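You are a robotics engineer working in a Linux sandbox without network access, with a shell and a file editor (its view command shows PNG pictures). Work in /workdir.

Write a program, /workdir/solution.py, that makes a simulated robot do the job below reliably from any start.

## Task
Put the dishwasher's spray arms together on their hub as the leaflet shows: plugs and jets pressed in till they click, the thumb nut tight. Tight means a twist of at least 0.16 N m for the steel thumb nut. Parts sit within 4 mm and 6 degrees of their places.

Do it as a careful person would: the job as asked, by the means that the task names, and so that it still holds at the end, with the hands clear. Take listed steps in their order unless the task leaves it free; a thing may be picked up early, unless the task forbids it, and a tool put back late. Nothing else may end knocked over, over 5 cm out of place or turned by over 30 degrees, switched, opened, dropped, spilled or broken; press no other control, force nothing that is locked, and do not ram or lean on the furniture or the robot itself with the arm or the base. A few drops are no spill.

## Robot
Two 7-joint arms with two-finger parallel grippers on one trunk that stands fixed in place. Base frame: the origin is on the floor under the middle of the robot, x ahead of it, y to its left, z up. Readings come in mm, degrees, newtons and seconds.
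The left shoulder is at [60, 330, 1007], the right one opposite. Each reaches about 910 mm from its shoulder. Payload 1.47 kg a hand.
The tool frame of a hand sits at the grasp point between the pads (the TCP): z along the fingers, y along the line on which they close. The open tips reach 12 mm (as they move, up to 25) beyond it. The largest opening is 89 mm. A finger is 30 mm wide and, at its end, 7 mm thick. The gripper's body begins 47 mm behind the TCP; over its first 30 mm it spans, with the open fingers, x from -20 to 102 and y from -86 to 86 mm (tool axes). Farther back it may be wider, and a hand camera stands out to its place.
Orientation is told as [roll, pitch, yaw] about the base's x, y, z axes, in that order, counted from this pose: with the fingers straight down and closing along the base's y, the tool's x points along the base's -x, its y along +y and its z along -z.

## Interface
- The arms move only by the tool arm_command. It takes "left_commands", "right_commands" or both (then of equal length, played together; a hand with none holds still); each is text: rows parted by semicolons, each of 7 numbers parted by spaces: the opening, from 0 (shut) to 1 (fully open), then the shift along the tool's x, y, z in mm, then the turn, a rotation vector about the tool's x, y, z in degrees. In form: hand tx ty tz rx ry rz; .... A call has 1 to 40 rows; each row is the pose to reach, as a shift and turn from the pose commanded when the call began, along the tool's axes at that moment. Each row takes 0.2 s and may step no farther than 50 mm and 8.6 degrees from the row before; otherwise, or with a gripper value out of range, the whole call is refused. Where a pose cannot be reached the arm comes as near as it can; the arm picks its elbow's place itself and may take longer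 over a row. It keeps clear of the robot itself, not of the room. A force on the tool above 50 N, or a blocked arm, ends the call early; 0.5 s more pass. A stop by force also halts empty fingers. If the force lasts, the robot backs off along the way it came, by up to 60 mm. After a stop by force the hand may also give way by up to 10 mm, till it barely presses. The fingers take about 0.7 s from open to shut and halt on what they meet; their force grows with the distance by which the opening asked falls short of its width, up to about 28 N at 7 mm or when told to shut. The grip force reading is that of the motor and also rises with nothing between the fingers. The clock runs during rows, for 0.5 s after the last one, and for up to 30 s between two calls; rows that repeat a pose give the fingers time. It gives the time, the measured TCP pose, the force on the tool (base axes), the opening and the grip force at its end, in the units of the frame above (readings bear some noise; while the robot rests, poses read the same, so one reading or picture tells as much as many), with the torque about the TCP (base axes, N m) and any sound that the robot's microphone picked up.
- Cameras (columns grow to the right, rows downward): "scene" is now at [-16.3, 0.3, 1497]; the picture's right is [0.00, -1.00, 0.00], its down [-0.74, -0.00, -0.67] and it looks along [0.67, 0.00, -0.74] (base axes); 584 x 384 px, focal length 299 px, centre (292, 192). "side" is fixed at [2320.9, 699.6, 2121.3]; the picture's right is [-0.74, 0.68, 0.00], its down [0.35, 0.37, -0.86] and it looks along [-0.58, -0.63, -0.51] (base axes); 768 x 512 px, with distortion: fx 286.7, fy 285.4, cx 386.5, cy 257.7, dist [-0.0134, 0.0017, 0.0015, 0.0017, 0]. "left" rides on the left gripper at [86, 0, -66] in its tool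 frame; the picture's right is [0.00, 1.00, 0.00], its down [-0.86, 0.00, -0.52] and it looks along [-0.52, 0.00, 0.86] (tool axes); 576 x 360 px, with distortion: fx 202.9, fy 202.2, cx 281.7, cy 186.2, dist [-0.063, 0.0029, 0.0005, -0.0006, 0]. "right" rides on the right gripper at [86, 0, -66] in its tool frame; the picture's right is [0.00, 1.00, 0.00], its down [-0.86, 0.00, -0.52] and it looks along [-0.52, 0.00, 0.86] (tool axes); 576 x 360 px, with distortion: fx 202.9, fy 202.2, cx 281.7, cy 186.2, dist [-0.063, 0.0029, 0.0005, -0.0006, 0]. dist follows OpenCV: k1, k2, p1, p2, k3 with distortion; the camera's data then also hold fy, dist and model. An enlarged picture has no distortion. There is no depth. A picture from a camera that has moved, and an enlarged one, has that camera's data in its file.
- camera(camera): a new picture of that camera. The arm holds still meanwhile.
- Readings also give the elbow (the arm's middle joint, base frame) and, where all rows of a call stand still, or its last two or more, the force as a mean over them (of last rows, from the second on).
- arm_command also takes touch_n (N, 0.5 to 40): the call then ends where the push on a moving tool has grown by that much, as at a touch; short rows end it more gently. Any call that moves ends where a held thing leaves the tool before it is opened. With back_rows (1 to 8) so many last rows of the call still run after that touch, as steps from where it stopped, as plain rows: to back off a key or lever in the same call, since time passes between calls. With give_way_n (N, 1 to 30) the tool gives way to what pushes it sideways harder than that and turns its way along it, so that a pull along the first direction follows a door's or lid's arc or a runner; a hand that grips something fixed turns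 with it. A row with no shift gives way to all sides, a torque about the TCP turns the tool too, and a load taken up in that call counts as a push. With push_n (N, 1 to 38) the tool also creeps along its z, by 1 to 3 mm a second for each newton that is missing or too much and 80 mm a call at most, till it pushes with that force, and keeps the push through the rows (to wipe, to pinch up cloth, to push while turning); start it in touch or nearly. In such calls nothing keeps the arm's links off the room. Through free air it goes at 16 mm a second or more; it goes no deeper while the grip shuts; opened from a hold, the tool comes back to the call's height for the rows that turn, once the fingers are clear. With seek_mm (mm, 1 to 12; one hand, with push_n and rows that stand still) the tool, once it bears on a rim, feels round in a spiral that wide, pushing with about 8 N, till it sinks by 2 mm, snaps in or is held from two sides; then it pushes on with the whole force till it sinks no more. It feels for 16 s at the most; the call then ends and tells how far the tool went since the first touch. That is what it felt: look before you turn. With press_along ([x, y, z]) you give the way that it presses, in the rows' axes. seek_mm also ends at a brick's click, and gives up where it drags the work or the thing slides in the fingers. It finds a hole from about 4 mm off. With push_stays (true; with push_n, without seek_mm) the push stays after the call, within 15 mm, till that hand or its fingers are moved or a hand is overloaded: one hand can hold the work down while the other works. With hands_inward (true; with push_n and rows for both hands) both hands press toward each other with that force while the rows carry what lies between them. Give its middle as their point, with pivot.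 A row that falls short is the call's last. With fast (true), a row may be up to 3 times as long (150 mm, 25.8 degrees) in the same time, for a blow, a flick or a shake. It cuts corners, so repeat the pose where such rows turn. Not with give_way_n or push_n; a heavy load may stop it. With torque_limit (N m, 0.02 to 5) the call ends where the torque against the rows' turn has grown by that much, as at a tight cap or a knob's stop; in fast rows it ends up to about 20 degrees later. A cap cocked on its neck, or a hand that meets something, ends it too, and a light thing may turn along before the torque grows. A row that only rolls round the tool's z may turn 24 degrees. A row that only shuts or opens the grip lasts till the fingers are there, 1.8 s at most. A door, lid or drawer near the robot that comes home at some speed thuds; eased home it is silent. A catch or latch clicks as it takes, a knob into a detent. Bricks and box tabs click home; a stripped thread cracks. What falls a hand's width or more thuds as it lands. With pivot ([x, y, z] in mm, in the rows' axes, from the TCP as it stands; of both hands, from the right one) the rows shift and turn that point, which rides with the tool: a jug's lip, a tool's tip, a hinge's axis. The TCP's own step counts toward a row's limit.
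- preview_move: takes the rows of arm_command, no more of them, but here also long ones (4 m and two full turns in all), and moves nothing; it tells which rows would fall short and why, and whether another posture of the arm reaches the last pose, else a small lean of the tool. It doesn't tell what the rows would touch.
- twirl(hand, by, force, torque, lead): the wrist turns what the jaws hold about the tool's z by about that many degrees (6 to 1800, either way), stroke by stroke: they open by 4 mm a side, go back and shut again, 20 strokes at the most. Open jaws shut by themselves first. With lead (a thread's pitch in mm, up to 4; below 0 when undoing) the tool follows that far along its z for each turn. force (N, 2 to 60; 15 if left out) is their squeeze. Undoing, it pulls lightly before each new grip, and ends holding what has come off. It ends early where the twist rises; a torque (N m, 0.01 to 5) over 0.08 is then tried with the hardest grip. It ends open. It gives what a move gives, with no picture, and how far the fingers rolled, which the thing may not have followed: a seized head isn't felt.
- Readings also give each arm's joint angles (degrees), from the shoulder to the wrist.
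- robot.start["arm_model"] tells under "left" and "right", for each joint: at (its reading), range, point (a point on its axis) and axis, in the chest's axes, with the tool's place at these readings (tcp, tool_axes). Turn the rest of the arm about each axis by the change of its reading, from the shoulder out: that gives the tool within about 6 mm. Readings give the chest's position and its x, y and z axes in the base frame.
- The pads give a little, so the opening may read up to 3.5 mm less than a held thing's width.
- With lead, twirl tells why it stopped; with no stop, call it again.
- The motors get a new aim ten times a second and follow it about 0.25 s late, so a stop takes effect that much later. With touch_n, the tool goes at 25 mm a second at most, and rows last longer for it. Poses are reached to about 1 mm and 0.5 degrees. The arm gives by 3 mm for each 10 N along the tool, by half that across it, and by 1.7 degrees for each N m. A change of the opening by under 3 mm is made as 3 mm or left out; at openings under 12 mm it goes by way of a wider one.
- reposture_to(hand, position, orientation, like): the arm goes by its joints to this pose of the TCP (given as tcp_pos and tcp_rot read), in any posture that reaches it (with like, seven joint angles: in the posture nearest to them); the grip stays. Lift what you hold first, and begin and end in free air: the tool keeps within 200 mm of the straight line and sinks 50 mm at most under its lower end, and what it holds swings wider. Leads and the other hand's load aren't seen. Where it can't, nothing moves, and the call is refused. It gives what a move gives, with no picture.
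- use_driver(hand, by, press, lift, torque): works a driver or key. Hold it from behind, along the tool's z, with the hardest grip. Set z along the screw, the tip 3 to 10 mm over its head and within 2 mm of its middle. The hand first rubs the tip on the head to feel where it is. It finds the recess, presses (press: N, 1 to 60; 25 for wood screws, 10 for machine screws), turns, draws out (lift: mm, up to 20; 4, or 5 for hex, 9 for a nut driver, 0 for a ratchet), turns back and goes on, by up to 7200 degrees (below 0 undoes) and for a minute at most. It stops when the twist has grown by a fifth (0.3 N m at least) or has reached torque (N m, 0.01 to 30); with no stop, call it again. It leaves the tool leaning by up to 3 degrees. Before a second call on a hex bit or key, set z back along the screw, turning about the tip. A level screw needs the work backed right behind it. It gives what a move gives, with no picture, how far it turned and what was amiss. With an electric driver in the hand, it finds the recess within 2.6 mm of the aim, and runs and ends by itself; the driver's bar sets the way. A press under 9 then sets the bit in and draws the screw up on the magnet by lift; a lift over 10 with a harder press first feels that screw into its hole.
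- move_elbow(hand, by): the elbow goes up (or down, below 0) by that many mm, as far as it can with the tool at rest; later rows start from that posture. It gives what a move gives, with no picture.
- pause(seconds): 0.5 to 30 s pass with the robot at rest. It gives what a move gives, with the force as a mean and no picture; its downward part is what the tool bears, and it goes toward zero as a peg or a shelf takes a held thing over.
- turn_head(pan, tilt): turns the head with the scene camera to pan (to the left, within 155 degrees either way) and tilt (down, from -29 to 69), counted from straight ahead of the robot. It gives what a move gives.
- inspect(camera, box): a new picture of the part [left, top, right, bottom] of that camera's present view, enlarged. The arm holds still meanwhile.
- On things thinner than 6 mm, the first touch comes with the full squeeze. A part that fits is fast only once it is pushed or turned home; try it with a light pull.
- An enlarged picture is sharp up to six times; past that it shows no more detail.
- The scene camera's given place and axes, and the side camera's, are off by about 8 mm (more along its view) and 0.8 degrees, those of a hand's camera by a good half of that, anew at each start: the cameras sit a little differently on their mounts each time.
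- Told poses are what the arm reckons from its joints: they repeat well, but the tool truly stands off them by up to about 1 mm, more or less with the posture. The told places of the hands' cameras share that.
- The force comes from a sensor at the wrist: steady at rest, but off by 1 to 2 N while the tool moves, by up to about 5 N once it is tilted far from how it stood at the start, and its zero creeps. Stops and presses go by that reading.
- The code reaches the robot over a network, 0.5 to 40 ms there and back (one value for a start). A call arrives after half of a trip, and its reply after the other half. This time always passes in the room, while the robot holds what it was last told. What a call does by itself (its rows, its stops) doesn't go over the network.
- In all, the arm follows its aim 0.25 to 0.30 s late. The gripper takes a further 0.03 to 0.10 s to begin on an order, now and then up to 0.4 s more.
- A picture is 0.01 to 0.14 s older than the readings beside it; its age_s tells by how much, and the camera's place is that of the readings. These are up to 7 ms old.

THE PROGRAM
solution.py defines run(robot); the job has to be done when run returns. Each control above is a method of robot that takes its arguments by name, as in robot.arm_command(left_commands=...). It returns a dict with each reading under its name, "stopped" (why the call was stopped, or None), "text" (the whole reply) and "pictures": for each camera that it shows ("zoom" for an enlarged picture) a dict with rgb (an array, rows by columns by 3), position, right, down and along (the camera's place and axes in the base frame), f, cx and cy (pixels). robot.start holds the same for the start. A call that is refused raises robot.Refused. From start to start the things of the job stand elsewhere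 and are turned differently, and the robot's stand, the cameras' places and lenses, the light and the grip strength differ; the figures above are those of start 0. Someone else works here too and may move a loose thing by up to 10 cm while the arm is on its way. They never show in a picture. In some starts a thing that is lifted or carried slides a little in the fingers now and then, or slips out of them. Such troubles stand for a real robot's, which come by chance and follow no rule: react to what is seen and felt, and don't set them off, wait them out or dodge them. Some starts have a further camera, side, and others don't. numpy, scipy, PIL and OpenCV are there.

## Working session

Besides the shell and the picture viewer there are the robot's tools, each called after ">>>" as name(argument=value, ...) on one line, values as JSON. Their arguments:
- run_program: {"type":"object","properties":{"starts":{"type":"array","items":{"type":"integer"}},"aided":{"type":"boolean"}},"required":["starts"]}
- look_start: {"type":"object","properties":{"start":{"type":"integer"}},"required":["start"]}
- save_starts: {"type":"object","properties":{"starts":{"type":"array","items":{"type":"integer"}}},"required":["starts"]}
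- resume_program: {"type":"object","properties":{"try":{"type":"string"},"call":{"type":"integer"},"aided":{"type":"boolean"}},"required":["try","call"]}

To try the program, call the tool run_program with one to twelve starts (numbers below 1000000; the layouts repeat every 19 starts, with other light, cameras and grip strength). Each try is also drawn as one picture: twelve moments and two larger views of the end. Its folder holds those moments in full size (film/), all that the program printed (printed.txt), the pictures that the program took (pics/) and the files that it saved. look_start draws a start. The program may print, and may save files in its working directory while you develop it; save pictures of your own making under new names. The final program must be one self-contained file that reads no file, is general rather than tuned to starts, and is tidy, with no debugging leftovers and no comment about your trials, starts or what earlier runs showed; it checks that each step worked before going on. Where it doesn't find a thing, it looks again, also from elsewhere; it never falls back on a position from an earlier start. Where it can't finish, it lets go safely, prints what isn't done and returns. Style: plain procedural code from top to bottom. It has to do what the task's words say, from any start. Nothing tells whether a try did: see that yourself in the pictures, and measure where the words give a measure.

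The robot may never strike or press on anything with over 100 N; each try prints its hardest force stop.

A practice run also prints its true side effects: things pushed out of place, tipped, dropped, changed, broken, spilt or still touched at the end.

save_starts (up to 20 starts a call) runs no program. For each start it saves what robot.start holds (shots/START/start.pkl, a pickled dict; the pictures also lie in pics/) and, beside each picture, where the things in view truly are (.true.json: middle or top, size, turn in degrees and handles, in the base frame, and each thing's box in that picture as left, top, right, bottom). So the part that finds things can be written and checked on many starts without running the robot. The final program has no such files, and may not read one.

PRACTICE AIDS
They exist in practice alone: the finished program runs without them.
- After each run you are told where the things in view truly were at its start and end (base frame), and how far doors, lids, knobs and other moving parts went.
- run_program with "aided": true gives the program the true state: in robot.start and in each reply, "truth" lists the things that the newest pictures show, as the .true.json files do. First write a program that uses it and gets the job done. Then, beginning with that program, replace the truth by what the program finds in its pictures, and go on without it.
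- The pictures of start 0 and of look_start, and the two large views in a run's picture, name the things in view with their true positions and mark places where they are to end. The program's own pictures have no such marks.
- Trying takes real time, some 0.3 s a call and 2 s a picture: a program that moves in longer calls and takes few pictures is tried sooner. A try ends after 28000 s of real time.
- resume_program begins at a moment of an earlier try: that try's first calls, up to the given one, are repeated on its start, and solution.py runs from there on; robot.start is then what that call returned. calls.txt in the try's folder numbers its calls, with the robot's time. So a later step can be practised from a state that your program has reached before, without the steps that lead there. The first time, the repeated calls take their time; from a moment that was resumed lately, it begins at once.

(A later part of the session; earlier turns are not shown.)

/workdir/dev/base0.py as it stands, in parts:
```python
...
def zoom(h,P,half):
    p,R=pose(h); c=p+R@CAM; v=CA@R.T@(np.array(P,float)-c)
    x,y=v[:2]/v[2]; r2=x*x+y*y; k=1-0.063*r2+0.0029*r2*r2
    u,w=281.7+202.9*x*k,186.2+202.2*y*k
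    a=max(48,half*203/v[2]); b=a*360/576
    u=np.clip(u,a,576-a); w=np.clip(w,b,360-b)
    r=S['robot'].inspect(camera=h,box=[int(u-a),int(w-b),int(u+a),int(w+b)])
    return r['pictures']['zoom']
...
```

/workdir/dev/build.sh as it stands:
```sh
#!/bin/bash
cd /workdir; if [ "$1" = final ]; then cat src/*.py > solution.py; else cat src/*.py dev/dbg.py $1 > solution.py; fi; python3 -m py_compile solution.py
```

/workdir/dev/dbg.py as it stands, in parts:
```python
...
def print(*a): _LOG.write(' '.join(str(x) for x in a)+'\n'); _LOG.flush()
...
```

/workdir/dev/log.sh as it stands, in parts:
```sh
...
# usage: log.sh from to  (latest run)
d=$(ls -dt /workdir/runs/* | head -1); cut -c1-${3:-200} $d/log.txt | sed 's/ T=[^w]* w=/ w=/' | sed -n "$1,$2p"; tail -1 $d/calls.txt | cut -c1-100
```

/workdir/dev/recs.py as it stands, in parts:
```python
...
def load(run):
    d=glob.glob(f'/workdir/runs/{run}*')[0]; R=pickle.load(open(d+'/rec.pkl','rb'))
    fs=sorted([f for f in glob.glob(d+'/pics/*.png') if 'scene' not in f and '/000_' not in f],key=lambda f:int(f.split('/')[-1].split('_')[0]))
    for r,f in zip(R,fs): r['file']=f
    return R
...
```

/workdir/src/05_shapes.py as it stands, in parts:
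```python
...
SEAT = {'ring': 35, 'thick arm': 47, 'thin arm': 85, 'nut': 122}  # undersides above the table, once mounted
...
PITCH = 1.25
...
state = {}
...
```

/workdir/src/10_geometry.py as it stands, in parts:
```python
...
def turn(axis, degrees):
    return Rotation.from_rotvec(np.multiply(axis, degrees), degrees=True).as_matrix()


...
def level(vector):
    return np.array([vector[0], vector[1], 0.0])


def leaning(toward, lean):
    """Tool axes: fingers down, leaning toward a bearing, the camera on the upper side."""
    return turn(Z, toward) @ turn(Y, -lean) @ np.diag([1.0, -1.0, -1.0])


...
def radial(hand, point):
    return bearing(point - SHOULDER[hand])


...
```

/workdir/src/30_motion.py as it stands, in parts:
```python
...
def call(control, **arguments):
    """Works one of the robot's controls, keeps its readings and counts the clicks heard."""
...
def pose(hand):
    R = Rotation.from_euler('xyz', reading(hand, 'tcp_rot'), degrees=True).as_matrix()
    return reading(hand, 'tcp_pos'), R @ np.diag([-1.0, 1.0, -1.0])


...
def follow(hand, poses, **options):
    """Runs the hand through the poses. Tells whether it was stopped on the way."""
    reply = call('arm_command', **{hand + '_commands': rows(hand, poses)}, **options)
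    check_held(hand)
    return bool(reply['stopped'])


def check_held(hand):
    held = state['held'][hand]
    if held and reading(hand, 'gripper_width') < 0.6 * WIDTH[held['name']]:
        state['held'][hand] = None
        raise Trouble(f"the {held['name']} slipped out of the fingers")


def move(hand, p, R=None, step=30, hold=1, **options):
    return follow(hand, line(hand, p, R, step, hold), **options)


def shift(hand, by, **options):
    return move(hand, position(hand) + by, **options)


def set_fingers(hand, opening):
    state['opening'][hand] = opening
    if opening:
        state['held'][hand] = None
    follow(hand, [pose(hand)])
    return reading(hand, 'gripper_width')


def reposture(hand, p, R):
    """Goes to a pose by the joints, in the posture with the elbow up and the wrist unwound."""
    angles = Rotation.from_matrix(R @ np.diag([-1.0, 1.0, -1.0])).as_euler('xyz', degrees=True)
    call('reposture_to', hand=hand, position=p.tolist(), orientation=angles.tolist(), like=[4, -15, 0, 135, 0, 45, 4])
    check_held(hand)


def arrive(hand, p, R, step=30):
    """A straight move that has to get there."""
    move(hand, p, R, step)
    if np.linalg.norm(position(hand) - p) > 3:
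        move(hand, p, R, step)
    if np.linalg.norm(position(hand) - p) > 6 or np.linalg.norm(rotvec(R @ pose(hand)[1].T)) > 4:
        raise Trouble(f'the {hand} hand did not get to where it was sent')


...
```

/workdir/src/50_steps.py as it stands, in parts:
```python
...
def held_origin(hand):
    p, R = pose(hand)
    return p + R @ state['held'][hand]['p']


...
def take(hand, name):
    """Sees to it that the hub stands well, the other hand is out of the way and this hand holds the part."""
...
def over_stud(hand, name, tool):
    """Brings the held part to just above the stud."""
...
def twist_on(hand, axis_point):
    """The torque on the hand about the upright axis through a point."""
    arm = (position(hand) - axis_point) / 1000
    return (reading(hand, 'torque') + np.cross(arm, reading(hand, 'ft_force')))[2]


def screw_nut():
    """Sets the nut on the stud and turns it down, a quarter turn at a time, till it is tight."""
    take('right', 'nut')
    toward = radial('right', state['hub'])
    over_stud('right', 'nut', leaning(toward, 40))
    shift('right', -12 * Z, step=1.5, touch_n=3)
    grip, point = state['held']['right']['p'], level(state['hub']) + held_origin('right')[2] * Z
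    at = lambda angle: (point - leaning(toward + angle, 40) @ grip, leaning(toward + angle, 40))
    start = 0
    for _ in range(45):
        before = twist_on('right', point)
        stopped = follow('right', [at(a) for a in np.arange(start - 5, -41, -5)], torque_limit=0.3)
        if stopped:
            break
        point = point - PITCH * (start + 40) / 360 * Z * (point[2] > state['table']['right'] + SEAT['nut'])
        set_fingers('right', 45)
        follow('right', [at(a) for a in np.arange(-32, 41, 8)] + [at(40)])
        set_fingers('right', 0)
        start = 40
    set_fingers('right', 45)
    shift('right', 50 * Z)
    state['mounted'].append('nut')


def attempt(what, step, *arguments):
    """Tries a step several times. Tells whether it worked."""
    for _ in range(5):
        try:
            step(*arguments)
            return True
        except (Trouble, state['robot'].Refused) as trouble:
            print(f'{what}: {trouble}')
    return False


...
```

View /workdir/runs/021_start14/film.png

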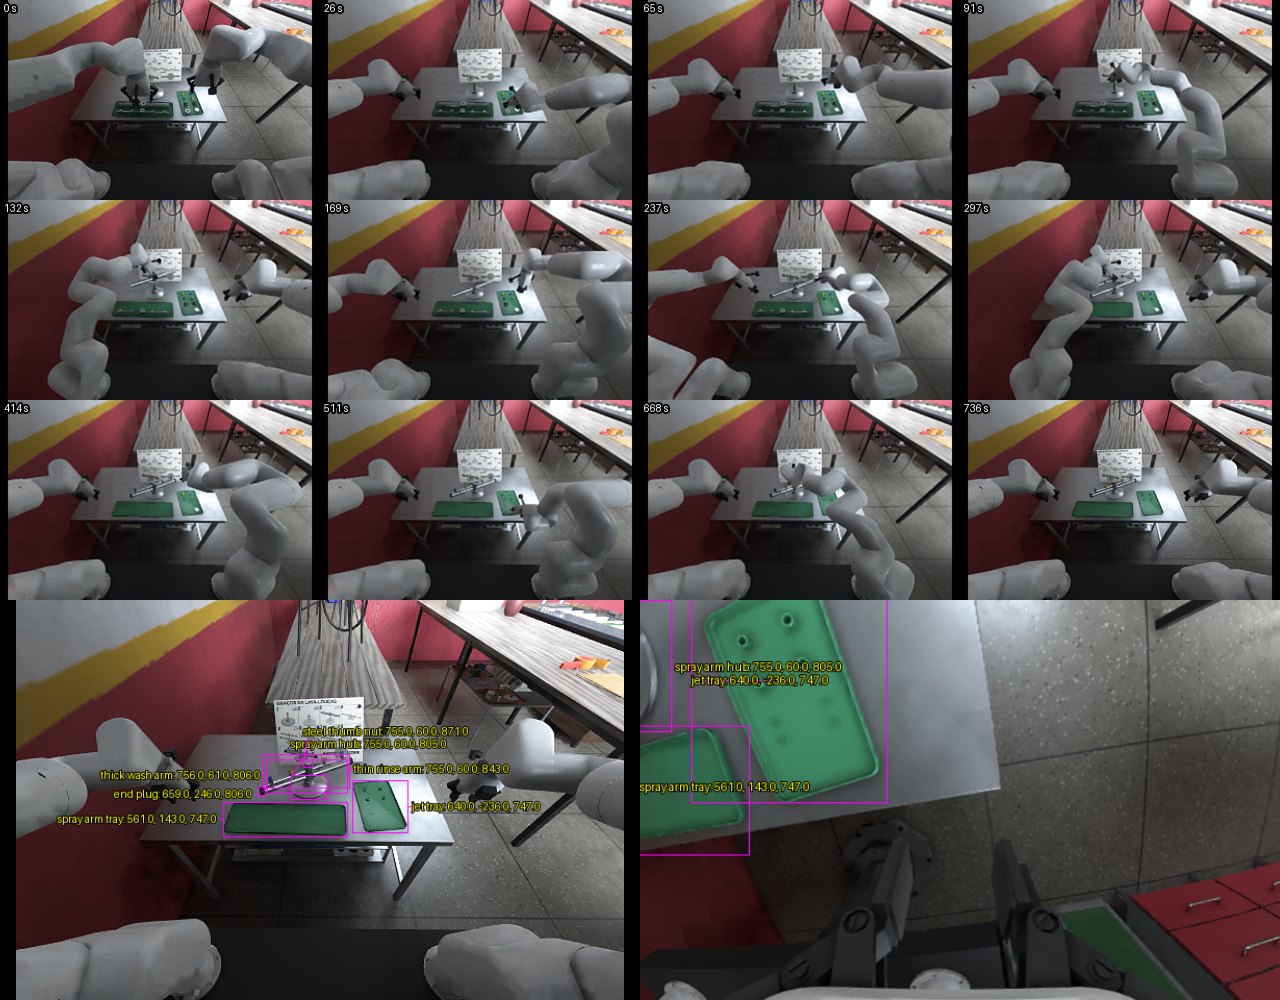

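```bash
cd /workdir; ls; ls dev; ls runs; ls shots | head -30; ls *.png dev/*.png /tmp/*.png 2>/dev/null | head -50
```

```text
__pycache__
dev
pics
runs
shots
solution.py
src
start0
a1.py
base0.py
build.sh
c1.py
cal1.py
dbg.py
e1.py
e2.py
e3.py
e4.py
e5.py
e6.py
e7.py
e8.py
e9.py
geo.py
kin.py
log.sh
mont.py
off.py
p1.py
p2.py
p3.py
recs.py
sum.sh
002_start0
003_start0
004_start0
005_start0
006_start0
007_start0
008_start0
009_start0
010_start0
011_start14
011_start9
012_start3
013_start3
014_start3
015_start3
016_start1
016_start4
017_start14
018_start14
019_start14
020_start14
021_start14
0
1
10
11
12
13
14
15
16
17
18
2
3
4
5
6
7
8
9
/tmp/a.png
/tmp/m.png
/tmp/m2.png
/tmp/sc0.png
/tmp/sc1.png
/tmp/sc2.png
/tmp/sc3.png
```

```bash
cd /workdir; ls runs/002_start0/pics runs/003_start0/pics | head -60; ls pics | head; cat runs/002_start0/calls.txt | head -30 | cut -c1-160
```

```text
runs/002_start0/pics:
000_left.json
000_left.png
000_right.json
000_right.png
000_scene.json
000_scene.png
000_side.json
000_side.png
001_zoom.json
001_zoom.png
002_zoom.json
002_zoom.png
003_zoom.json
003_zoom.png
004_zoom.json
004_zoom.png

runs/003_start0/pics:
000_left.json
000_left.png
000_right.json
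000_right.png
000_scene.json
000_scene.png
000_side.json
000_side.png
002_left.json
002_left.png
003_zoom.json
003_zoom.png
004_zoom.json
004_zoom.png
005_zoom.json
005_zoom.png
007_right.json
007_right.png
008_zoom.json
008_zoom.png
009_zoom.json
009_zoom.png
010_zoom.json
010_zoom.png
017_right.json
017_right.png
018_zoom.json
018_zoom.png
019_zoom.json
019_zoom.png
025_left.json
025_left.png
026_zoom.json
026_zoom.png
027_zoom.json
027_zoom.png
029_left.json
029_left.png
030_zoom.json
030_zoom.png
031_side.json
1 0.1 s inspect
2 0.1 s inspect
3 0.1 s inspect
4 0.1 s inspect
```

```bash
cd /workdir; cat dev/mont.py; python3 - <<'E'
from PIL import Image
import glob
fs=sorted(glob.glob('runs/003_start0/pics/*zoom.png'))
print(len(fs))
W=Image.new('RGB',(1600,1000))
for i,f in enumerate(fs[:16]):
    im=Image.open(f); im.thumbnail((400,250)); W.paste(im,((i%4)*400,(i//4)*250))
W.save('/tmp/m.png'); print(fs[:16])
E
```

```text
import sys,cv2,numpy as np
out=sys.argv[1]; cols=int(sys.argv[2]); W=int(sys.argv[3]); fs=sys.argv[4:]
ims=[]
for f in fs:
    im=cv2.imread(f); H=int(W*360/576); s=min(W/im.shape[1],H/im.shape[0]); im=cv2.resize(im,None,fx=s,fy=s,interpolation=cv2.INTER_AREA)
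    c=np.zeros((H,W,3),np.uint8); c[:min(H,im.shape[0]),:min(W,im.shape[1])]=im[:H,:W]
    p=f.split('/'); cv2.putText(c,(p[-3][-10:]+' ' if len(p)>2 and 'start' in p[-3] else '')+p[-1][:-4],(3,12),0,0.4,(0,255,255),1); ims.append(c)
while len(ims)%cols: ims.append(ims[0]*0)
cv2.imwrite(out,np.vstack([np.hstack(ims[i:i+cols]) for i in range(0,len(ims),cols)]))
12
['runs/003_start0/pics/003_zoom.png', 'runs/003_start0/pics/004_zoom.png', 'runs/003_start0/pics/005_zoom.png', 'runs/003_start0/pics/008_zoom.png', 'runs/003_start0/pics/009_zoom.png', 'runs/003_start0/pics/010_zoom.png', 'runs/003_start0/pics/018_zoom.png', 'runs/003_start0/pics/019_zoom.png', 'runs/003_start0/pics/026_zoom.png', 'runs/003_start0/pics/027_zoom.png', 'runs/003_start0/pics/030_zoom.png', 'runs/003_start0/pics/032_zoom.png']
```

View /tmp/m.png

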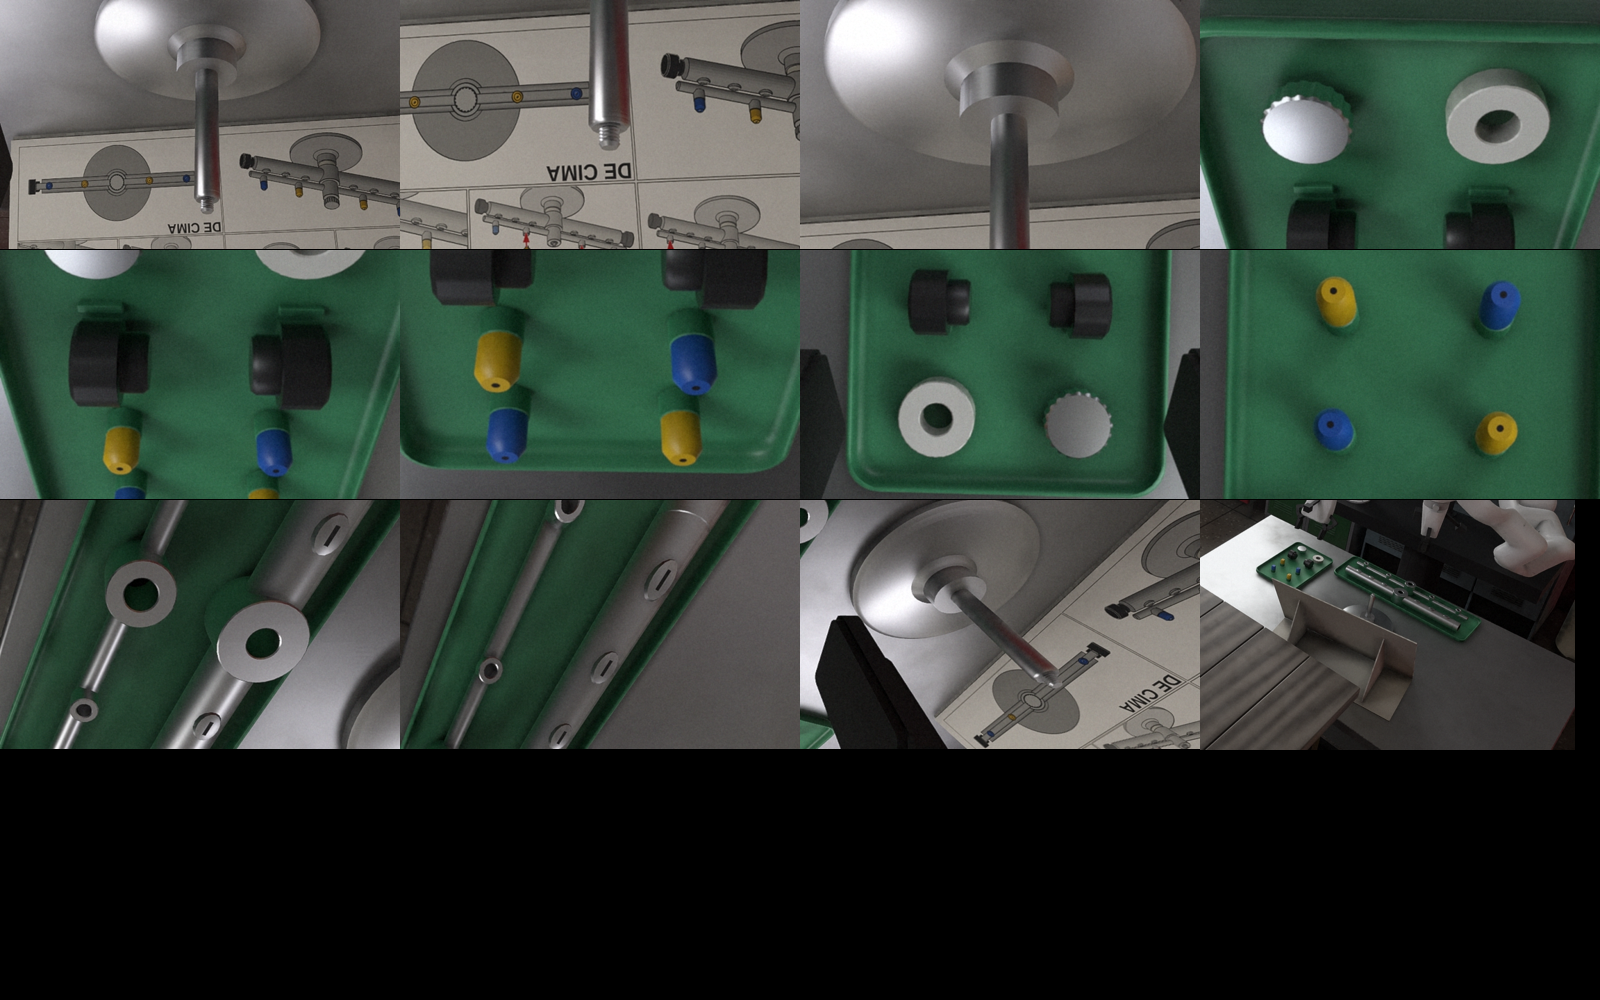

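```bash
cd /workdir; python3 - <<'E'
import json,glob
for s in range(19):
    T={}
    for f in glob.glob(f'shots/{s}/pics/*.true.json')+glob.glob(f'shots/{s}/*.true.json'):
        d=json.load(open(f)); d=d if isinstance(d,list) else d.get('things',d)
        for t in d: T[t['name']]=t
    g=lambda k:[(t['centre'][:2],t['yaw']) for n,t in T.items() if k in n]
    print(s,'hub',g('hub'),'thick',g('thick'),'leaf',g('leaflet'),'jt',g('jet tray'))
E
```

```text
0 hub [([777.0, 122.0], -91.0)] thick [([592.0, 141.0], -91.0)] leaf [] jt [([695.0, -217.0], -91.0)]
1 hub [([763.0, 133.0], -91.0)] thick [([615.0, 192.0], -91.0)] leaf [] jt [([629.0, -235.0], -96.0)]
2 hub [([770.0, 124.0], -95.0)] thick [([606.0, 225.0], -92.0)] leaf [] jt [([650.0, -203.0], -75.0)]
3 hub [([761.0, 236.0], -90.0)] thick [([606.0, 275.0], -88.0)] leaf [] jt []
4 hub [([765.0, 196.0], -99.0)] thick [([597.0, 299.0], -91.0)] leaf [] jt [([620.0, -97.0], -92.0)]
5 hub [([768.0, 110.0], -97.0)] thick [([606.0, 211.0], -93.0)] leaf [] jt [([690.0, -222.0], -90.0)]
6 hub [([759.0, 129.0], -87.0)] thick [([603.0, 240.0], -92.0)] leaf [] jt [([645.0, -146.0], -94.0)]
7 hub [([758.0, 145.0], -91.0)] thick [([606.0, 164.0], -89.0)] leaf [] jt [([687.0, -220.0], -93.0)]
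8 hub [([768.0, 130.0], -92.0)] thick [([607.0, 185.0], -86.0)] leaf [] jt [([636.0, -194.0], -77.0)]
9 hub [([776.0, 40.0], -94.0)] thick [([611.0, 80.0], -86.0)] leaf [] jt [([627.0, -313.0], -80.0)]
10 hub [([774.0, 89.0], -83.0)] thick [([607.0, 103.0], -90.0)] leaf [] jt [([656.0, -289.0], -66.0)]
11 hub [([773.0, 129.0], -94.0)] thick [([605.0, 157.0], -90.0)] leaf [] jt [([664.0, -234.0], -100.0)]
12 hub [([771.0, 193.0], -99.0)] thick [([602.0, 224.0], -93.0)] leaf [] jt [([668.0, -210.0], -74.0)]
13 hub [([765.0, 189.0], -93.0)] thick [([599.0, 200.0], -88.0)] leaf [] jt [([687.0, -237.0], -96.0)]
14 hub [([755.0, 61.0], -92.0)] thick [([595.0, 142.0], -91.0)] leaf [] jt [([640.0, -236.0], -84.0)]
15 hub [([764.0, 112.0], -95.0)] thick [([602.0, 234.0], -87.0)] leaf [] jt [([692.0, -180.0], -89.0)]
16 hub [([765.0, 197.0], -94.0)] thick [([606.0, 161.0], -90.0)] leaf [] jt [([675.0, -238.0], -90.0)]
17 hub [([763.0, 179.0], -94.0)] thick [([601.0, 184.0], -93.0)] leaf [] jt [([646.0, -219.0], -89.0)]
18 hub [([768.0, 185.0], -98.0)] thick [([600.0, 190.0], -93.0)] leaf [] jt []
```

```bash
cd /workdir; python3 - <<'E'
import re
p='src/30_motion.py'; s=open(p).read()
old=s[s.index("    call('reposture_to'"):s.index("def arrive(")]
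new='''    try:
        call('reposture_to', hand=hand, position=p.tolist(), orientation=angles.tolist(),
             like=[4, -15, 0, 135, 0, 45, 4])
    except state['robot'].Refused:
        move(hand, p, R)
    check_held(hand)


'''
open(p,'w').write(s.replace(old,new))
p='src/50_steps.py'; s=open(p).read()
old=s[s.index("def screw_nut():"):s.index("def attempt(")]
new='''def screw_nut():
    """Sets the nut on the stud and turns it down, a quarter turn at a time, till it is tight."""
    take('right', 'nut')
    toward = radial('right', state['hub'])
    over_stud('right', 'nut', leaning(toward, 40))
    shift('right', -12 * Z, step=1.5, touch_n=3)
    grip, point = state['held']['right']['p'], level(state['hub']) + held_origin('right')[2] * Z
    at = lambda angle: (point - leaning(toward + angle, 40) @ grip, leaning(toward + angle, 40))
    start = 0
    for _ in range(45):
        stopped = follow('right', [at(a) for a in np.arange(start - 5, -41, -5)], torque_limit=0.25)
        if stopped:
            for _ in range(8):
                if -twist_on('right', point) > 0.32:
                    break
                p, R = pose('right')
                move('right', point + turn(Z, -1.5) @ (p - point), turn(Z, -1.5) @ R, hold=2)
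            break
        point = point - PITCH * (start + 40) / 360 * Z * (point[2] > state['table']['right'] + SEAT['nut'])
        set_fingers('right', 45)
        follow('right', [at(a) for a in np.arange(-32, 41, 8)] + [at(40)])
        set_fingers('right', 0)
        start = 40
    set_fingers('right', 45)
    shift('right', 50 * Z)
    state['mounted'].append('nut')


'''
open(p,'w').write(s.replace(old,new))
E
dev/build.sh
```

```text
(no output)
```

>>> run_program(starts=[3,9,10,18], aided=true)

```text
start 3: the program ran to its end; ended at 749 s after 553 calls; force stops 0; side effects: none; picture: runs/022_start3/film.png
truly, at the start (base frame, mm): spray arm hub middle [761.0, 236.0, 805.0], turned -90.0 degrees; bearing ring middle [601.0, -70.0, 750.0], turned -7.0 degrees; thick wash arm middle [606.0, 275.0, 763.0], turned -88.0 degrees; thin rinse arm middle [536.0, 273.0, 762.0], turned -88.0 degrees; end plug middle [662.0, -79.0, 761.0], turned -7.0 degrees; end plug middle [654.0, -148.0, 761.0], turned 173.0 degrees; blue rinse jet middle [725.0, -86.0, 758.0], turned -7.0 degrees; blue rinse jet middle [771.0, -162.0, 758.0], turned -7.0 degrees; yellow rinse jet middle [717.0, -156.0, 758.0], turned -7.0 degrees; yellow rinse jet middle [779.0, -93.0, 758.0], turned -7.0 degrees; steel thumb nut middle [592.0, -143.0, 753.0], turned -7.0 degrees; spray arm tray middle [572.0, 274.0, 747.0], turned -88.0 degrees
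truly, at the end (base frame, mm): spray arm hub middle [747.0, 90.0, 805.0], turned -86.0 degrees; bearing ring middle [747.0, 90.0, 781.0], turned 1.0 degrees; thick wash arm middle [747.0, 90.0, 806.0], turned -58.0 degrees; thin rinse arm middle [747.0, 89.0, 843.0], turned -60.0 degrees; end plug middle [636.0, 266.0, 806.0], turned -148.0 degrees; end plug middle [858.0, -87.0, 806.0], turned 32.0 degrees; blue rinse jet middle [663.0, 237.0, 859.0], turned 25.0 degrees; yellow rinse jet middle [708.0, 159.0, 859.0], turned 16.0 degrees; yellow rinse jet middle [787.0, 20.0, 859.0], turned 1.0 degrees; steel thumb nut middle [747.0, 90.0, 871.0], turned -63.0 degrees; spray arm tray middle [572.0, 274.0, 747.0], turned -88.0 degrees

start 9: the program ran to its end; ended at 622 s after 521 calls; force stops 0; side effects: sa jet3 is still touched; picture: runs/022_start9/film.png
truly, at the start (base frame, mm): spray arm hub middle [776.0, 40.0, 805.0], turned -94.0 degrees; bearing ring middle [527.0, -292.0, 750.0], turned 10.0 degrees; thick wash arm middle [611.0, 80.0, 763.0], turned -86.0 degrees; thin rinse arm middle [541.0, 75.0, 762.0], turned -86.0 degrees; end plug middle [589.0, -284.0, 761.0], turned 9.0 degrees; end plug middle [600.0, -352.0, 761.0], turned -170.0 degrees; blue rinse jet middle [650.0, -273.0, 758.0], turned 10.0 degrees; blue rinse jet middle [716.0, -333.0, 758.0], turned 10.0 degrees; yellow rinse jet middle [662.0, -342.0, 758.0], turned 10.0 degrees; yellow rinse jet middle [705.0, -264.0, 758.0], turned 10.0 degrees; steel thumb nut middle [539.0, -365.0, 753.0], turned 10.0 degrees; spray arm tray middle [577.0, 78.0, 747.0], turned -86.0 degrees; jet tray middle [627.0, -313.0, 747.0], turned -80.0 degrees
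truly, at the end (base frame, mm): spray arm hub middle [752.0, 86.0, 805.0], turned -100.0 degrees; bearing ring middle [752.0, 86.0, 781.0], turned 35.0 degrees; thick wash arm middle [752.0, 86.0, 806.0], turned -69.0 degrees; thin rinse arm middle [752.0, 87.0, 843.0], turned -77.0 degrees; end plug middle [676.0, 280.0, 806.0], turned -159.0 degrees; end plug middle [829.0, -108.0, 806.0], turned 21.0 degrees; blue rinse jet middle [714.0, 253.0, 859.0], turned 34.0 degrees; blue rinse jet middle [789.0, -79.0, 859.0], turned 11.0 degrees; yellow rinse jet middle [769.0, 9.0, 859.0], turned 21.0 degrees; yellow rinse jet middle [464.0, -429.0, 957.0], turned 4.0 degrees; steel thumb nut middle [539.0, -365.0, 753.0], turned 10.0 degrees; jet tray middle [627.0, -313.0, 747.0], turned -80.0 degrees; spray arm tray middle [577.0, 78.0, 747.0], turned -86.0 degrees

start 10: the program ran to its end; ended at 709 s after 597 calls; force stops 0; side effects: none; picture: runs/022_start10/film.png
truly, at the start (base frame, mm): spray arm hub middle [774.0, 89.0, 805.0], turned -83.0 degrees; bearing ring middle [554.0, -294.0, 750.0], turned 24.0 degrees; thick wash arm middle [607.0, 103.0, 763.0], turned -90.0 degrees; thin rinse arm middle [537.0, 104.0, 762.0], turned -90.0 degrees; end plug middle [611.0, -271.0, 761.0], turned 24.0 degrees; end plug middle [640.0, -334.0, 761.0], turned -156.0 degrees; blue rinse jet middle [669.0, -244.0, 758.0], turned 24.0 degrees; blue rinse jet middle [748.0, -285.0, 758.0], turned 24.0 degrees; yellow rinse jet middle [697.0, -308.0, 758.0], turned 24.0 degrees; yellow rinse jet middle [719.0, -222.0, 758.0], turned 24.0 degrees; steel thumb nut middle [584.0, -362.0, 753.0], turned 24.0 degrees; jet tray middle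 [656.0, -289.0, 747.0], turned -66.0 degrees; spray arm tray middle [573.0, 104.0, 747.0], turned -90.0 degrees
truly, at the end (base frame, mm): spray arm hub middle [751.0, 90.0, 805.0], turned -81.0 degrees; bearing ring middle [751.0, 90.0, 781.0], turned 50.0 degrees; thick wash arm middle [752.0, 90.0, 806.0], turned -61.0 degrees; thin rinse arm middle [751.0, 90.0, 843.0], turned -59.0 degrees; end plug middle [649.0, 272.0, 806.0], turned -151.0 degrees; end plug middle [855.0, -92.0, 806.0], turned 29.0 degrees; blue rinse jet middle [665.0, 236.0, 859.0], turned 59.0 degrees; blue rinse jet middle [838.0, -56.0, 859.0], turned 39.0 degrees; yellow rinse jet middle [711.0, 159.0, 859.0], turned 59.0 degrees; yellow rinse jet middle [792.0, 21.0, 859.0], turned 40.0 degrees; steel thumb nut middle [751.0, 90.0, 876.0], turned -27.0 degrees; jet tray middle [656.0, -289.0, 747.0], turned -66.0 degrees; spray arm tray middle [573.0, 104.0, 747.0], turned -90.0 degrees

start 18: the program ran to its end; ended at 795 s after 658 calls; force stops 0; side effects: none; picture: runs/022_start18/film.png
truly, at the start (base frame, mm): spray arm hub middle [768.0, 185.0, 805.0], turned -98.0 degrees; bearing ring middle [604.0, -180.0, 750.0], turned -2.0 degrees; thick wash arm middle [600.0, 190.0, 763.0], turned -93.0 degrees; thin rinse arm middle [530.0, 193.0, 762.0], turned -93.0 degrees; end plug middle [666.0, -185.0, 761.0], turned -2.0 degrees; end plug middle [663.0, -254.0, 761.0], turned 178.0 degrees; blue rinse jet middle [729.0, -188.0, 758.0], turned -2.0 degrees; blue rinse jet middle [781.0, -260.0, 758.0], turned -2.0 degrees; yellow rinse jet middle [726.0, -258.0, 758.0], turned -2.0 degrees; yellow rinse jet middle [784.0, -190.0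, 758.0], turned -2.0 degrees; steel thumb nut middle [601.0, -254.0, 753.0], turned -2.0 degrees; spray arm tray middle [566.0, 191.0, 747.0], turned -93.0 degrees
truly, at the end (base frame, mm): spray arm hub middle [735.0, 99.0, 805.0], turned -119.0 degrees; bearing ring middle [735.0, 99.0, 781.0], turned 9.0 degrees; thick wash arm middle [735.0, 100.0, 806.0], turned -65.0 degrees; thin rinse arm middle [735.0, 99.0, 843.0], turned -70.0 degrees; end plug middle [645.0, 288.0, 806.0], turned -155.0 degrees; end plug middle [824.0, -89.0, 806.0], turned 25.0 degrees; blue rinse jet middle [676.0, 259.0, 859.0], turned 21.0 degrees; blue rinse jet middle [794.0, -60.0, 859.0], turned -4.0 degrees; yellow rinse jet middle [707.0, 174.0, 859.0], turned 20.0 degrees; yellow rinse jet middle [762.0, 24.0, 859.0], turned 2.0 degrees; steel thumb nut middle [735.0, 99.0, 877.0], turned -62.0 degrees; spray arm tray middle [566.0, 191.0, 747.0], turned -93.0 degrees; jet tray middle [698.0, -222.0, 747.0], turned -92.0 degrees
```

```bash
cd /workdir; cat > dev/tr.sh <<'E'
#!/bin/bash
# troubles only
for d in /workdir/runs/$1*; do echo "--- $(basename $d)"; grep -v -E '^(  #|> |== )' $d/log.txt | cut -c1-170 | uniq -c; grep -E 'REFUSED|thud|crack|left the tool|leaves' $d/log.txt | sed -E 's/ p=.* j=[-0-9 ]*/ /' | cut -c1-200; tail -1 $d/log.txt; done
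E
chmod +x dev/tr.sh; dev/tr.sh 022
```

```text
--- 022_start10
      1 !! moved spray arm hub [774.0, 89.0, 805.0] [751.0, 90.0, 805.0] -81.0
      2 pressing the plugs: give rows for one hand, or as many for the one as for the other
      1 the nut: row 1 steps farther than a row can; nothing moved
      1 the nut: no nut was found
      1 the nut: the right hand did not get to where it was sent
      1 the nut: no nut was found
      1 the nut: the right hand did not get to where it was sent
      1 Not done: the nut
  #217 arm_command REFUSED give rows for one hand, or as many for the one as for the other
  #236 arm_command REFUSED give rows for one hand, or as many for the one as for the other
  #515 arm_command REFUSED row 1 steps farther than a row can; nothing moved
  #553 reposture_to REFUSED it found no way there; nothing moved
  #593 reposture_to REFUSED it found no way there; nothing moved
== end # 597 cpu 24
--- 022_start18
      1 the bearing ring: the fingers did not close on the hub
      1 !! moved spray arm hub [768.0, 185.0, 805.0] [758.0, 264.0, 805.0] -112.0
      1 !! moved spray arm hub [758.0, 264.0, 805.0] [729.0, 89.0, 805.0] -113.0
      1 a blue jet: the blue jet did not click
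      1 the nut: row 1 steps farther than a row can; nothing moved
      1 !! moved spray arm hub [730.0, 89.0, 805.0] [735.0, 99.0, 805.0] -119.0
      4 the nut: no nut was found
      1 Not done: the nut
  #542 arm_command REFUSED row 1 steps farther than a row can; nothing moved
== end # 658 cpu 30
--- 022_start3
      1 !! moved spray arm hub [761.0, 236.0, 805.0] [747.0, 90.0, 805.0] -86.0
== end # 553 cpu 18
--- 022_start9
      1 !! moved spray arm hub [776.0, 40.0, 805.0] [752.0, 86.0, 805.0] -100.0
      3 a yellow jet: the yellow jet did not click
      1 a yellow jet: the yellow jet did not go into its socket
      1 a yellow jet: the yellow jet did not click
      1 Not done: a yellow jet, the nut
== end # 521 cpu 17
```

```bash
cd /workdir; cat > dev/L.sh <<'E'
#!/bin/bash
# L.sh run from to [width]: calls from..to, short form
d=$(ls -d /workdir/runs/$1* | head -1); awk -v a=$2 -v b=$3 '{ if ($1 ~ /^#/) n=substr($1,2)+0; if (n>=a && n<=b) print }' $d/log.txt | sed -E 's/ t=[0-9.]+//; s/stopped in row ([0-9]+) \([a-z ]+\): the (force on the tool changed|torque grew).*/STOP\1 \2/' | ( [ -z "$T" ] && sed -E 's/ T=[^w]* w=/ w=/' || cat ) | ( [ -z "$J" ] && sed -E 's/ j=[-0-9 ]*/ /' || cat ) | cut -c1-${4:-170}
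E
chmod +x dev/L.sh; T=1 dev/L.sh 022_start10 500 516; echo; T=1 dev/L.sh 022_start18 520 543; echo;  T=1 dev/L.sh 022_start3 540 553
```

```text
  #500 r p=749.3 86 900.3 r=0.1 40 -108.5 F=-1.3 -0.1 -0.4 T=0.09 -0.02 -0.02 w=33.1 
  #501 r p=746.2 91.6 900.1 r=0 40.1 171.5 F=-4.1 -2.7 0 T=0.12 0.2 0.1 w=32.8 
  #502 r p=746.3 91.5 900.2 r=0 40.1 171.5 F=1.2 -1.4 -0.9 T=0.16 0.04 0.09 w=45.5 
  #503 r p=751.7 86.1 898.7 r=-0.1 40.4 -109.1 F=0.1 0.2 -0.7 T=0.04 -0.03 -0.02 w=45.5 
  #504 r p=749.8 87.4 898.2 r=-0.3 40.3 -109.1 F=-2.8 0.3 0.2 T=0.1 0.01 -0.02 w=33.7 
  #505 r p=747.7 91.4 898.3 r=0 40.1 171.3 F=-1.4 1.7 -0.4 T=0.2 0.24 0.13 w=33.7 
  #506 r p=747.9 91.2 898.5 r=0 40.2 171.1 F=1.1 -1.5 -0.8 T=0.18 0.02 0.11 w=45.2 
  #507 r p=750.8 85.2 900 r=0 39.6 -108.4 F=-0.3 -0.3 -0.6 T=0.08 -0.08 -0.05 w=45.2 
  #508 r p=749.6 86.2 899.9 r=-0.2 39.6 -108.4 F=-2.7 -0.2 0 T=0.11 0.02 0 w=34.0 
  #509 r p=746.2 91.5 899.8 r=-0.1 39.9 171.2 F=-5.9 -3.9 0.4 T=0.11 0.15 0.11 w=34.0 
  #510 r p=746.2 91.4 900 r=-0.1 39.9 171.1 F=1 -1.6 -0.7 T=0.19 0.03 0.12 w=45.2 
  #511 r p=751.3 85.3 897.6 r=0.7 40.1 -108.3 F=0 -0.1 -0.2 T=0.02 -0.04 -0.03 w=45.2 
  #512 r p=750 86.7 897.7 r=0.5 40.1 -108.1 F=-4.9 -1 0 T=0.06 -0.11 -0.05 w=33.1 
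  #513 r p=747.1 91.3 897.7 r=0.1 39.7 170.9 F=-3.5 -0.8 -0.7 T=0.2 0.14 0.13 w=33.1 
  #514 r p=747.3 91.2 898.2 r=0 39.7 170.6 F=1.2 -1.4 -0.7 T=0.17 0.06 0.09 w=45.5 
  #515 arm_command REFUSED row 1 steps farther than a row can; nothing moved
the nut: row 1 steps farther than a row can; nothing moved
  #516 r p=748.4 91.3 929.1 r=-0.1 39.9 171.2 F=1.3 -1.4 -0.9 T=0.17 0.05 0.09 w=45.5 

  #520 r p=724.1 90.8 900.6 r=0.1 39.9 172 F=-12.7 0.6 2.3 T=0.11 0.61 0.05 w=32.8 
  #521 r p=724.1 90.7 900.7 r=0 39.9 172 F=0.8 -0.2 1.4 T=0.04 0.25 0.02 w=45.1 
  #522 r p=733 80.7 900.8 r=0.4 40 -107.8 F=-1.7 1.5 -0.2 T=-0.05 0.2 0.1 w=46.0 
  #523 r p=727.7 84.1 900.8 r=-0.1 39.8 -107.8 F=-10.7 0.4 2.2 T=-0.07 0.45 0.21 w=32.8 
  #524 r p=723.8 90.8 900 r=-0.1 39.6 171.9 F=-15.1 0.5 1.5 T=0.04 0.64 0.01 w=32.8 
  #525 r p=723.8 90.8 900.1 r=-0.1 39.6 172 F=1 -0.1 0.9 T=0.02 0.23 0 w=45.1 
  #526 r p=734 82.2 901 r=0.8 40.2 -107.8 F=-3.2 3.3 0.1 T=0.01 0.26 0.11 w=46.4 
  #527 r p=728 85.3 901.7 r=0.1 40 -107.5 F=-13.5 1.7 2.5 T=-0.03 0.48 0.18 w=32.8 
  #528 r p=724.9 90.9 900.7 r=0.1 40 171.7 F=-18 0.4 2.8 T=0.04 0.72 0.04 w=32.8 
  #529 r p=724.8 91 900.7 r=0.1 40 171.8 F=0.7 -0.3 0.9 T=0.05 0.18 0.03 w=45.1 
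  #530 r p=733.9 81.5 900 r=1 40.3 -107.4 F=-5.3 4 1.2 T=-0.05 0.26 0.09 w=46.4 
  #531 r p=728 83.9 900.4 r=-0.4 40 -107.7 F=-15.3 2.2 3.1 T=0.01 0.5 0.16 w=32.8 
  #532 r p=725.6 94.3 899.7 r=-0.4 40 171.6 F=-15.7 6.1 1.3 T=0.13 0.64 0.06 w=32.8 
  #533 r p=726 93.9 899.5 r=-0.3 40.1 171.6 F=0.7 -0.2 1 T=0.03 0.2 0.03 w=45.1 
  #534 r p=733.6 77.1 901.9 r=0.8 40 -107.8 F=-6.6 2.6 2.3 T=-0.02 0.28 0.18 w=46.9 
  #535 r p=727.5 80.9 903 r=0.3 40 -107.4 F=-15.7 2 4.5 T=0.09 0.4 0.31 w=32.8 
  #536 r p=725.4 98.1 904.2 r=-0.9 40.6 171.7 F=-15.5 9.9 6.2 T=0.07 0.49 0.14 w=32.8 
  #537 r p=722.2 100.8 901.7 r=-0.6 40.2 172.1 F=1 -0.2 1.2 T=0.03 0.25 0.03 w=45.1 
  #538 r p=741.7 63.7 902.4 r=1 39.8 -108.9 F=-4.2 -2.2 6.9 T=0 0.32 0.23 w=46.0 
  #539 r p=743.8 64.1 897.5 r=1.3 39.7 -108.6 F=1.3 -0.1 1.6 T=-0.06 0.14 0.08 w=0.0 
  #540 r p=729 77.2 901 r=1 40.1 171.8 F=-2.1 -14.2 4.5 T=-0.15 0.21 -0.01 w=0.0 
  #541 r p=730.6 72.7 899.9 r=1.8 40 171.9 F=0.4 -5.6 1.2 T=-0.03 0.17 0.03 w=46.0 
  #542 arm_command REFUSED row 1 steps farther than a row can; nothing moved
the nut: row 1 steps farther than a row can; nothing moved
  #543 r p=725.2 86.9 923.8 r=0.4 39.9 172 F=1.2 -0.7 -0.3 T=0.07 0.15 0.04 w=46.0 

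  #540 r p=744.6 84.9 894.4 r=-0.2 39.7 -108.5 F=0.9 0.4 0.3 T=-0.08 0.11 0.08 w=45.2 
  #541 r p=745.1 84.6 894.4 r=-0.1 39.7 -108.5 F=3.3 -0.3 0.6 T=-0.04 0.07 0.05 w=33.3 
  #542 r p=741.3 88.1 894.3 r=-0.4 39.9 -166 F=1.7 0.9 0.3 T=0 0.12 -0.23 w=32.8 STOP12 torque grew
  #543 r p=741.3 88.1 894.3 r=-0.4 39.9 -166.5 F=0.9 -0.4 0.2 T=-0.01 0.11 0.29 w=32.8 
  #544 r p=741.2 88.3 894.3 r=-0.3 39.9 -167.9 F=0.5 -0.8 0.3 T=-0.03 0.1 0.31 w=32.8 
  #545 r p=740.8 88.4 894.4 r=-0.2 39.9 -169 F=-0.2 -1.5 0.6 T=-0.08 0.11 0.38 w=32.8 
  #546 r p=741.1 88.6 894.4 r=-0.2 39.9 -170.4 F=0.8 -0.9 0.4 T=-0.24 0.09 0.47 w=33.3 
  #547 r p=741.3 88.6 894.2 r=-0.1 40 -171.6 F=0.6 -1.2 0.4 T=-0.05 0.08 0.56 w=33.3 
  #548 r p=741.7 88.8 894.2 r=-0.4 40 -173.7 F=0.8 -1.5 0.2 T=-0.05 0.08 0.43 w=33.5 
  #549 r p=741.8 89 894.3 r=-0.3 40 -174.9 F=1.7 -0.8 0.1 T=-0.04 0.06 0.42 w=33.5 
  #550 r p=741.8 89.1 894.2 r=-0.2 40.2 -176.1 F=4 -0.4 0.3 T=-0.01 0.02 0.43 w=33.5 
  #551 r p=741.4 89.1 894 r=-0.4 39.8 -177.4 F=0.7 0.2 0.1 T=-0.02 0.1 -0.03 w=44.7 
  #552 r p=741.3 88.8 944.4 r=-0.4 39.8 -177.4 F=0.5 0.2 0.3 T=-0.01 0.08 -0.04 w=44.7 
  #553 r p=469.7 -430 978.7 r=0 15 170 F=1 0.2 -0.1 T=-0.01 0.14 -0.01 w=44.7 
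== end # 553 cpu 18
```

```bash
cd /workdir; grep -n 'yellow jet:' runs/022_start9/log.txt | head -2; grep '== a yellow' runs/022_start9/log.txt; J=1 dev/L.sh 022_start9 405 440
```

```text
412:a yellow jet: the yellow jet did not click
438:a yellow jet: the yellow jet did not click
== a yellow jet # 354 cpu 14
== a yellow jet # 395 cpu 15
  #405 r p=699.5 -263.8 807 r=0 40 -174.2 F=0.3 -0.3 0.2 w=34.4 j=10 34 -10 118 -28 -14 28  
  #406 r p=700.4 -263.7 784.6 r=0 40 -173.7 F=0.2 0 0.2 w=34.4 j=11 38 -11 117 -28 -17 28  
  #407 r p=700.4 -263.7 784.7 r=0 40 -173.7 F=0.1 -0.1 0.3 w=16.0 j=11 38 -11 117 -28 -17 28  
  #408 r p=700.3 -263.5 809.5 r=0 40 -173.7 F=0.2 -0.2 -0.1 w=16.0 j=9 34 -9 118 -29 -14 28  
> 109 see_held right q=[0.89] yellow jet mid=[-13.3  -0.1  25.1] pitch=40.5 err=[ 1.2  1.3 -1.2] tyaw=10.0 tilt=0
  #410 r p=700.4 -263.9 928.9 r=0 39.9 -173.7 F=0.1 -0.2 -0.1 w=16.0 j=-14 19 17 118 -30 4 23  
  #411 r p=675 126.6 928.8 r=0.2 40.7 -143.4 F=0.5 -0.3 0 w=16.0 j=18 41 22 85 -36 18 24  
  #412 r p=671.8 127.8 928.5 r=-0.4 40.3 -143.7 F=0.3 0 0 w=16.0 j=18 41 23 85 -36 18 24  
> 110 see_socket right -80 q=[0.9] [708.9 155.6 852.8] yaw=-58.3 err=[ 0.3  1.8 -1.7] tyaw=-58.0
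  #414 r p=703.4 151.7 917.6 r=0.1 40.6 -143.1 F=0.1 -0.3 0.2 w=16.0 j=21 50 23 71 -35 22 20  
  #415 r p=704.7 152.5 905.8 r=0.1 40.6 -143.1 F=0.1 -0.1 0 w=16.0 j=21 52 22 71 -35 21 21  
> 111 see_held right q=[0.86] yellow jet mid=[-13.3   0.1  24.8] pitch=40.5 err=[-0.4  2.  -1.7] tyaw=40.0 tilt=1
  #417 r p=704 151.3 901.8 r=0 40.6 -143.1 F=0.2 -0.1 0.3 w=16.0 j=21 52 22 72 -35 21 21  
  #418 r p=704.1 152.8 898.7 r=0.1 40.6 -143.1 F=0 -0.1 0.1 w=16.0 j=22 52 22 71 -35 20 21  
  #419 r p=704 151.6 895.8 r=-0.2 40.4 -143.5 F=0.2 -0.2 0.2 w=16.0 j=22 52 21 72 -35 20 22  
  #420 r p=703.9 152.5 883.5 r=-0.1 40.6 -143.5 F=-0.1 0 1.1 w=16.0 j=22 53 20 72 -36 19 22  STOP10 force on the tool changed
  #421 r p=704.2 152.8 883.4 r=-0.1 40.9 -143.4 F=-0.2 0 3.2 w=16.0 j=22 53 20 72 -36 18 22  
  #422 r p=704.8 153.5 883.4 r=-0.1 41.1 -143.4 F=-0.3 -0.2 5.9 w=16.0 j=22 54 20 72 -36 18 23  
  #423 r p=704.9 153.5 883.3 r=-0.1 41.3 -143.4 F=-0.4 -0.3 8.2 w=16.0 j=22 53 20 72 -36 18 23  
  #424 r p=705.5 153.7 882.9 r=-0.1 41.5 -143.4 F=-1 -0.6 10.8 w=16.0 j=22 54 20 72 -36 17 23  
  #425 r p=705.8 153.9 882.7 r=0 41.7 -143.4 F=-0.7 -1.2 13.2 w=16.0 j=23 54 19 72 -36 17 23  
  #426 r p=706.3 154.1 882.4 r=-0.1 41.9 -143.5 F=-0.8 -1.3 14.9 w=16.0 j=23 54 19 72 -36 17 23  
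  #427 r p=706.3 154.1 882.1 r=-0.1 42.2 -143.5 F=-0.8 -0.9 17.2 w=16.0 j=23 54 19 72 -36 16 23  
  #428 r p=707.1 154.4 882.1 r=-0.2 42.5 -143.6 F=-1.1 -1.3 19.7 w=16.0 j=23 54 19 72 -36 16 24  
  #429 r p=708 154.7 882 r=-0.2 42.7 -143.6 F=-1.3 -1.5 22.3 w=16.0 j=23 54 19 71 -37 16 24  
  #430 r p=708.2 154.9 881.5 r=-0.3 43 -143.6 F=-0.9 -0.8 24.3 w=16.0 j=23 54 18 72 -37 15 24  
  #431 r p=708 155.4 880.4 r=-0.1 43.1 -143.6 F=-0.4 -1.3 25.7 w=16.0 j=23 54 18 72 -37 15 24  
  #432 r p=708.5 155.7 880.2 r=-0.1 43.3 -143.5 F=-0.7 -1.9 27.6 w=16.0 j=23 54 18 72 -37 15 24  
  #433 r p=709.3 155.5 881.7 r=-0.1 43.7 -143.5 F=-0.9 -0.5 3.7 w=16.0 j=23 54 18 72 -37 14 24  stopped in row 3 (right hand): the arm was blocked (hand on something outs
  #434 r p=708.5 155.6 881.7 r=-0.1 43.6 -143.5 F=0.2 0 1 w=16.0 j=24 54 17 72 -37 14 24  
  #435 r p=708.7 155.7 911.8 r=-0.1 43.6 -143.5 F=0.2 0 0.2 w=16.0 j=22 51 19 72 -35 17 23  
a yellow jet: the yellow jet did not click
  #436 r p=708.7 155.6 928 r=-0.1 43.6 -143.5 F=0 0 0.1 w=16.0 j=22 50 20 72 -34 19 22  
  #437 r p=672.7 127.1 927.9 r=0.1 40.6 -143.2 F=0 -0.3 -0.1 w=16.0 j=19 41 21 86 -34 17 23  
  #438 r p=672.7 127.3 928.1 r=0 40.6 -143.2 F=0 -0.3 0 w=16.0 j=19 41 21 86 -34 17 23  
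> 112 see_socket right -80 q=[0.91] [714.9 159.1 852.8] yaw=-63.2 err=[-0.7  1.8 -1.7] tyaw=-63.0
  #440 r p=709.8 156.3 917.9 r=-0.1 40.4 -143.3 F=0.1 -0.2 0 w=16.0 j=22 52 22 68 -32 24 18  
```

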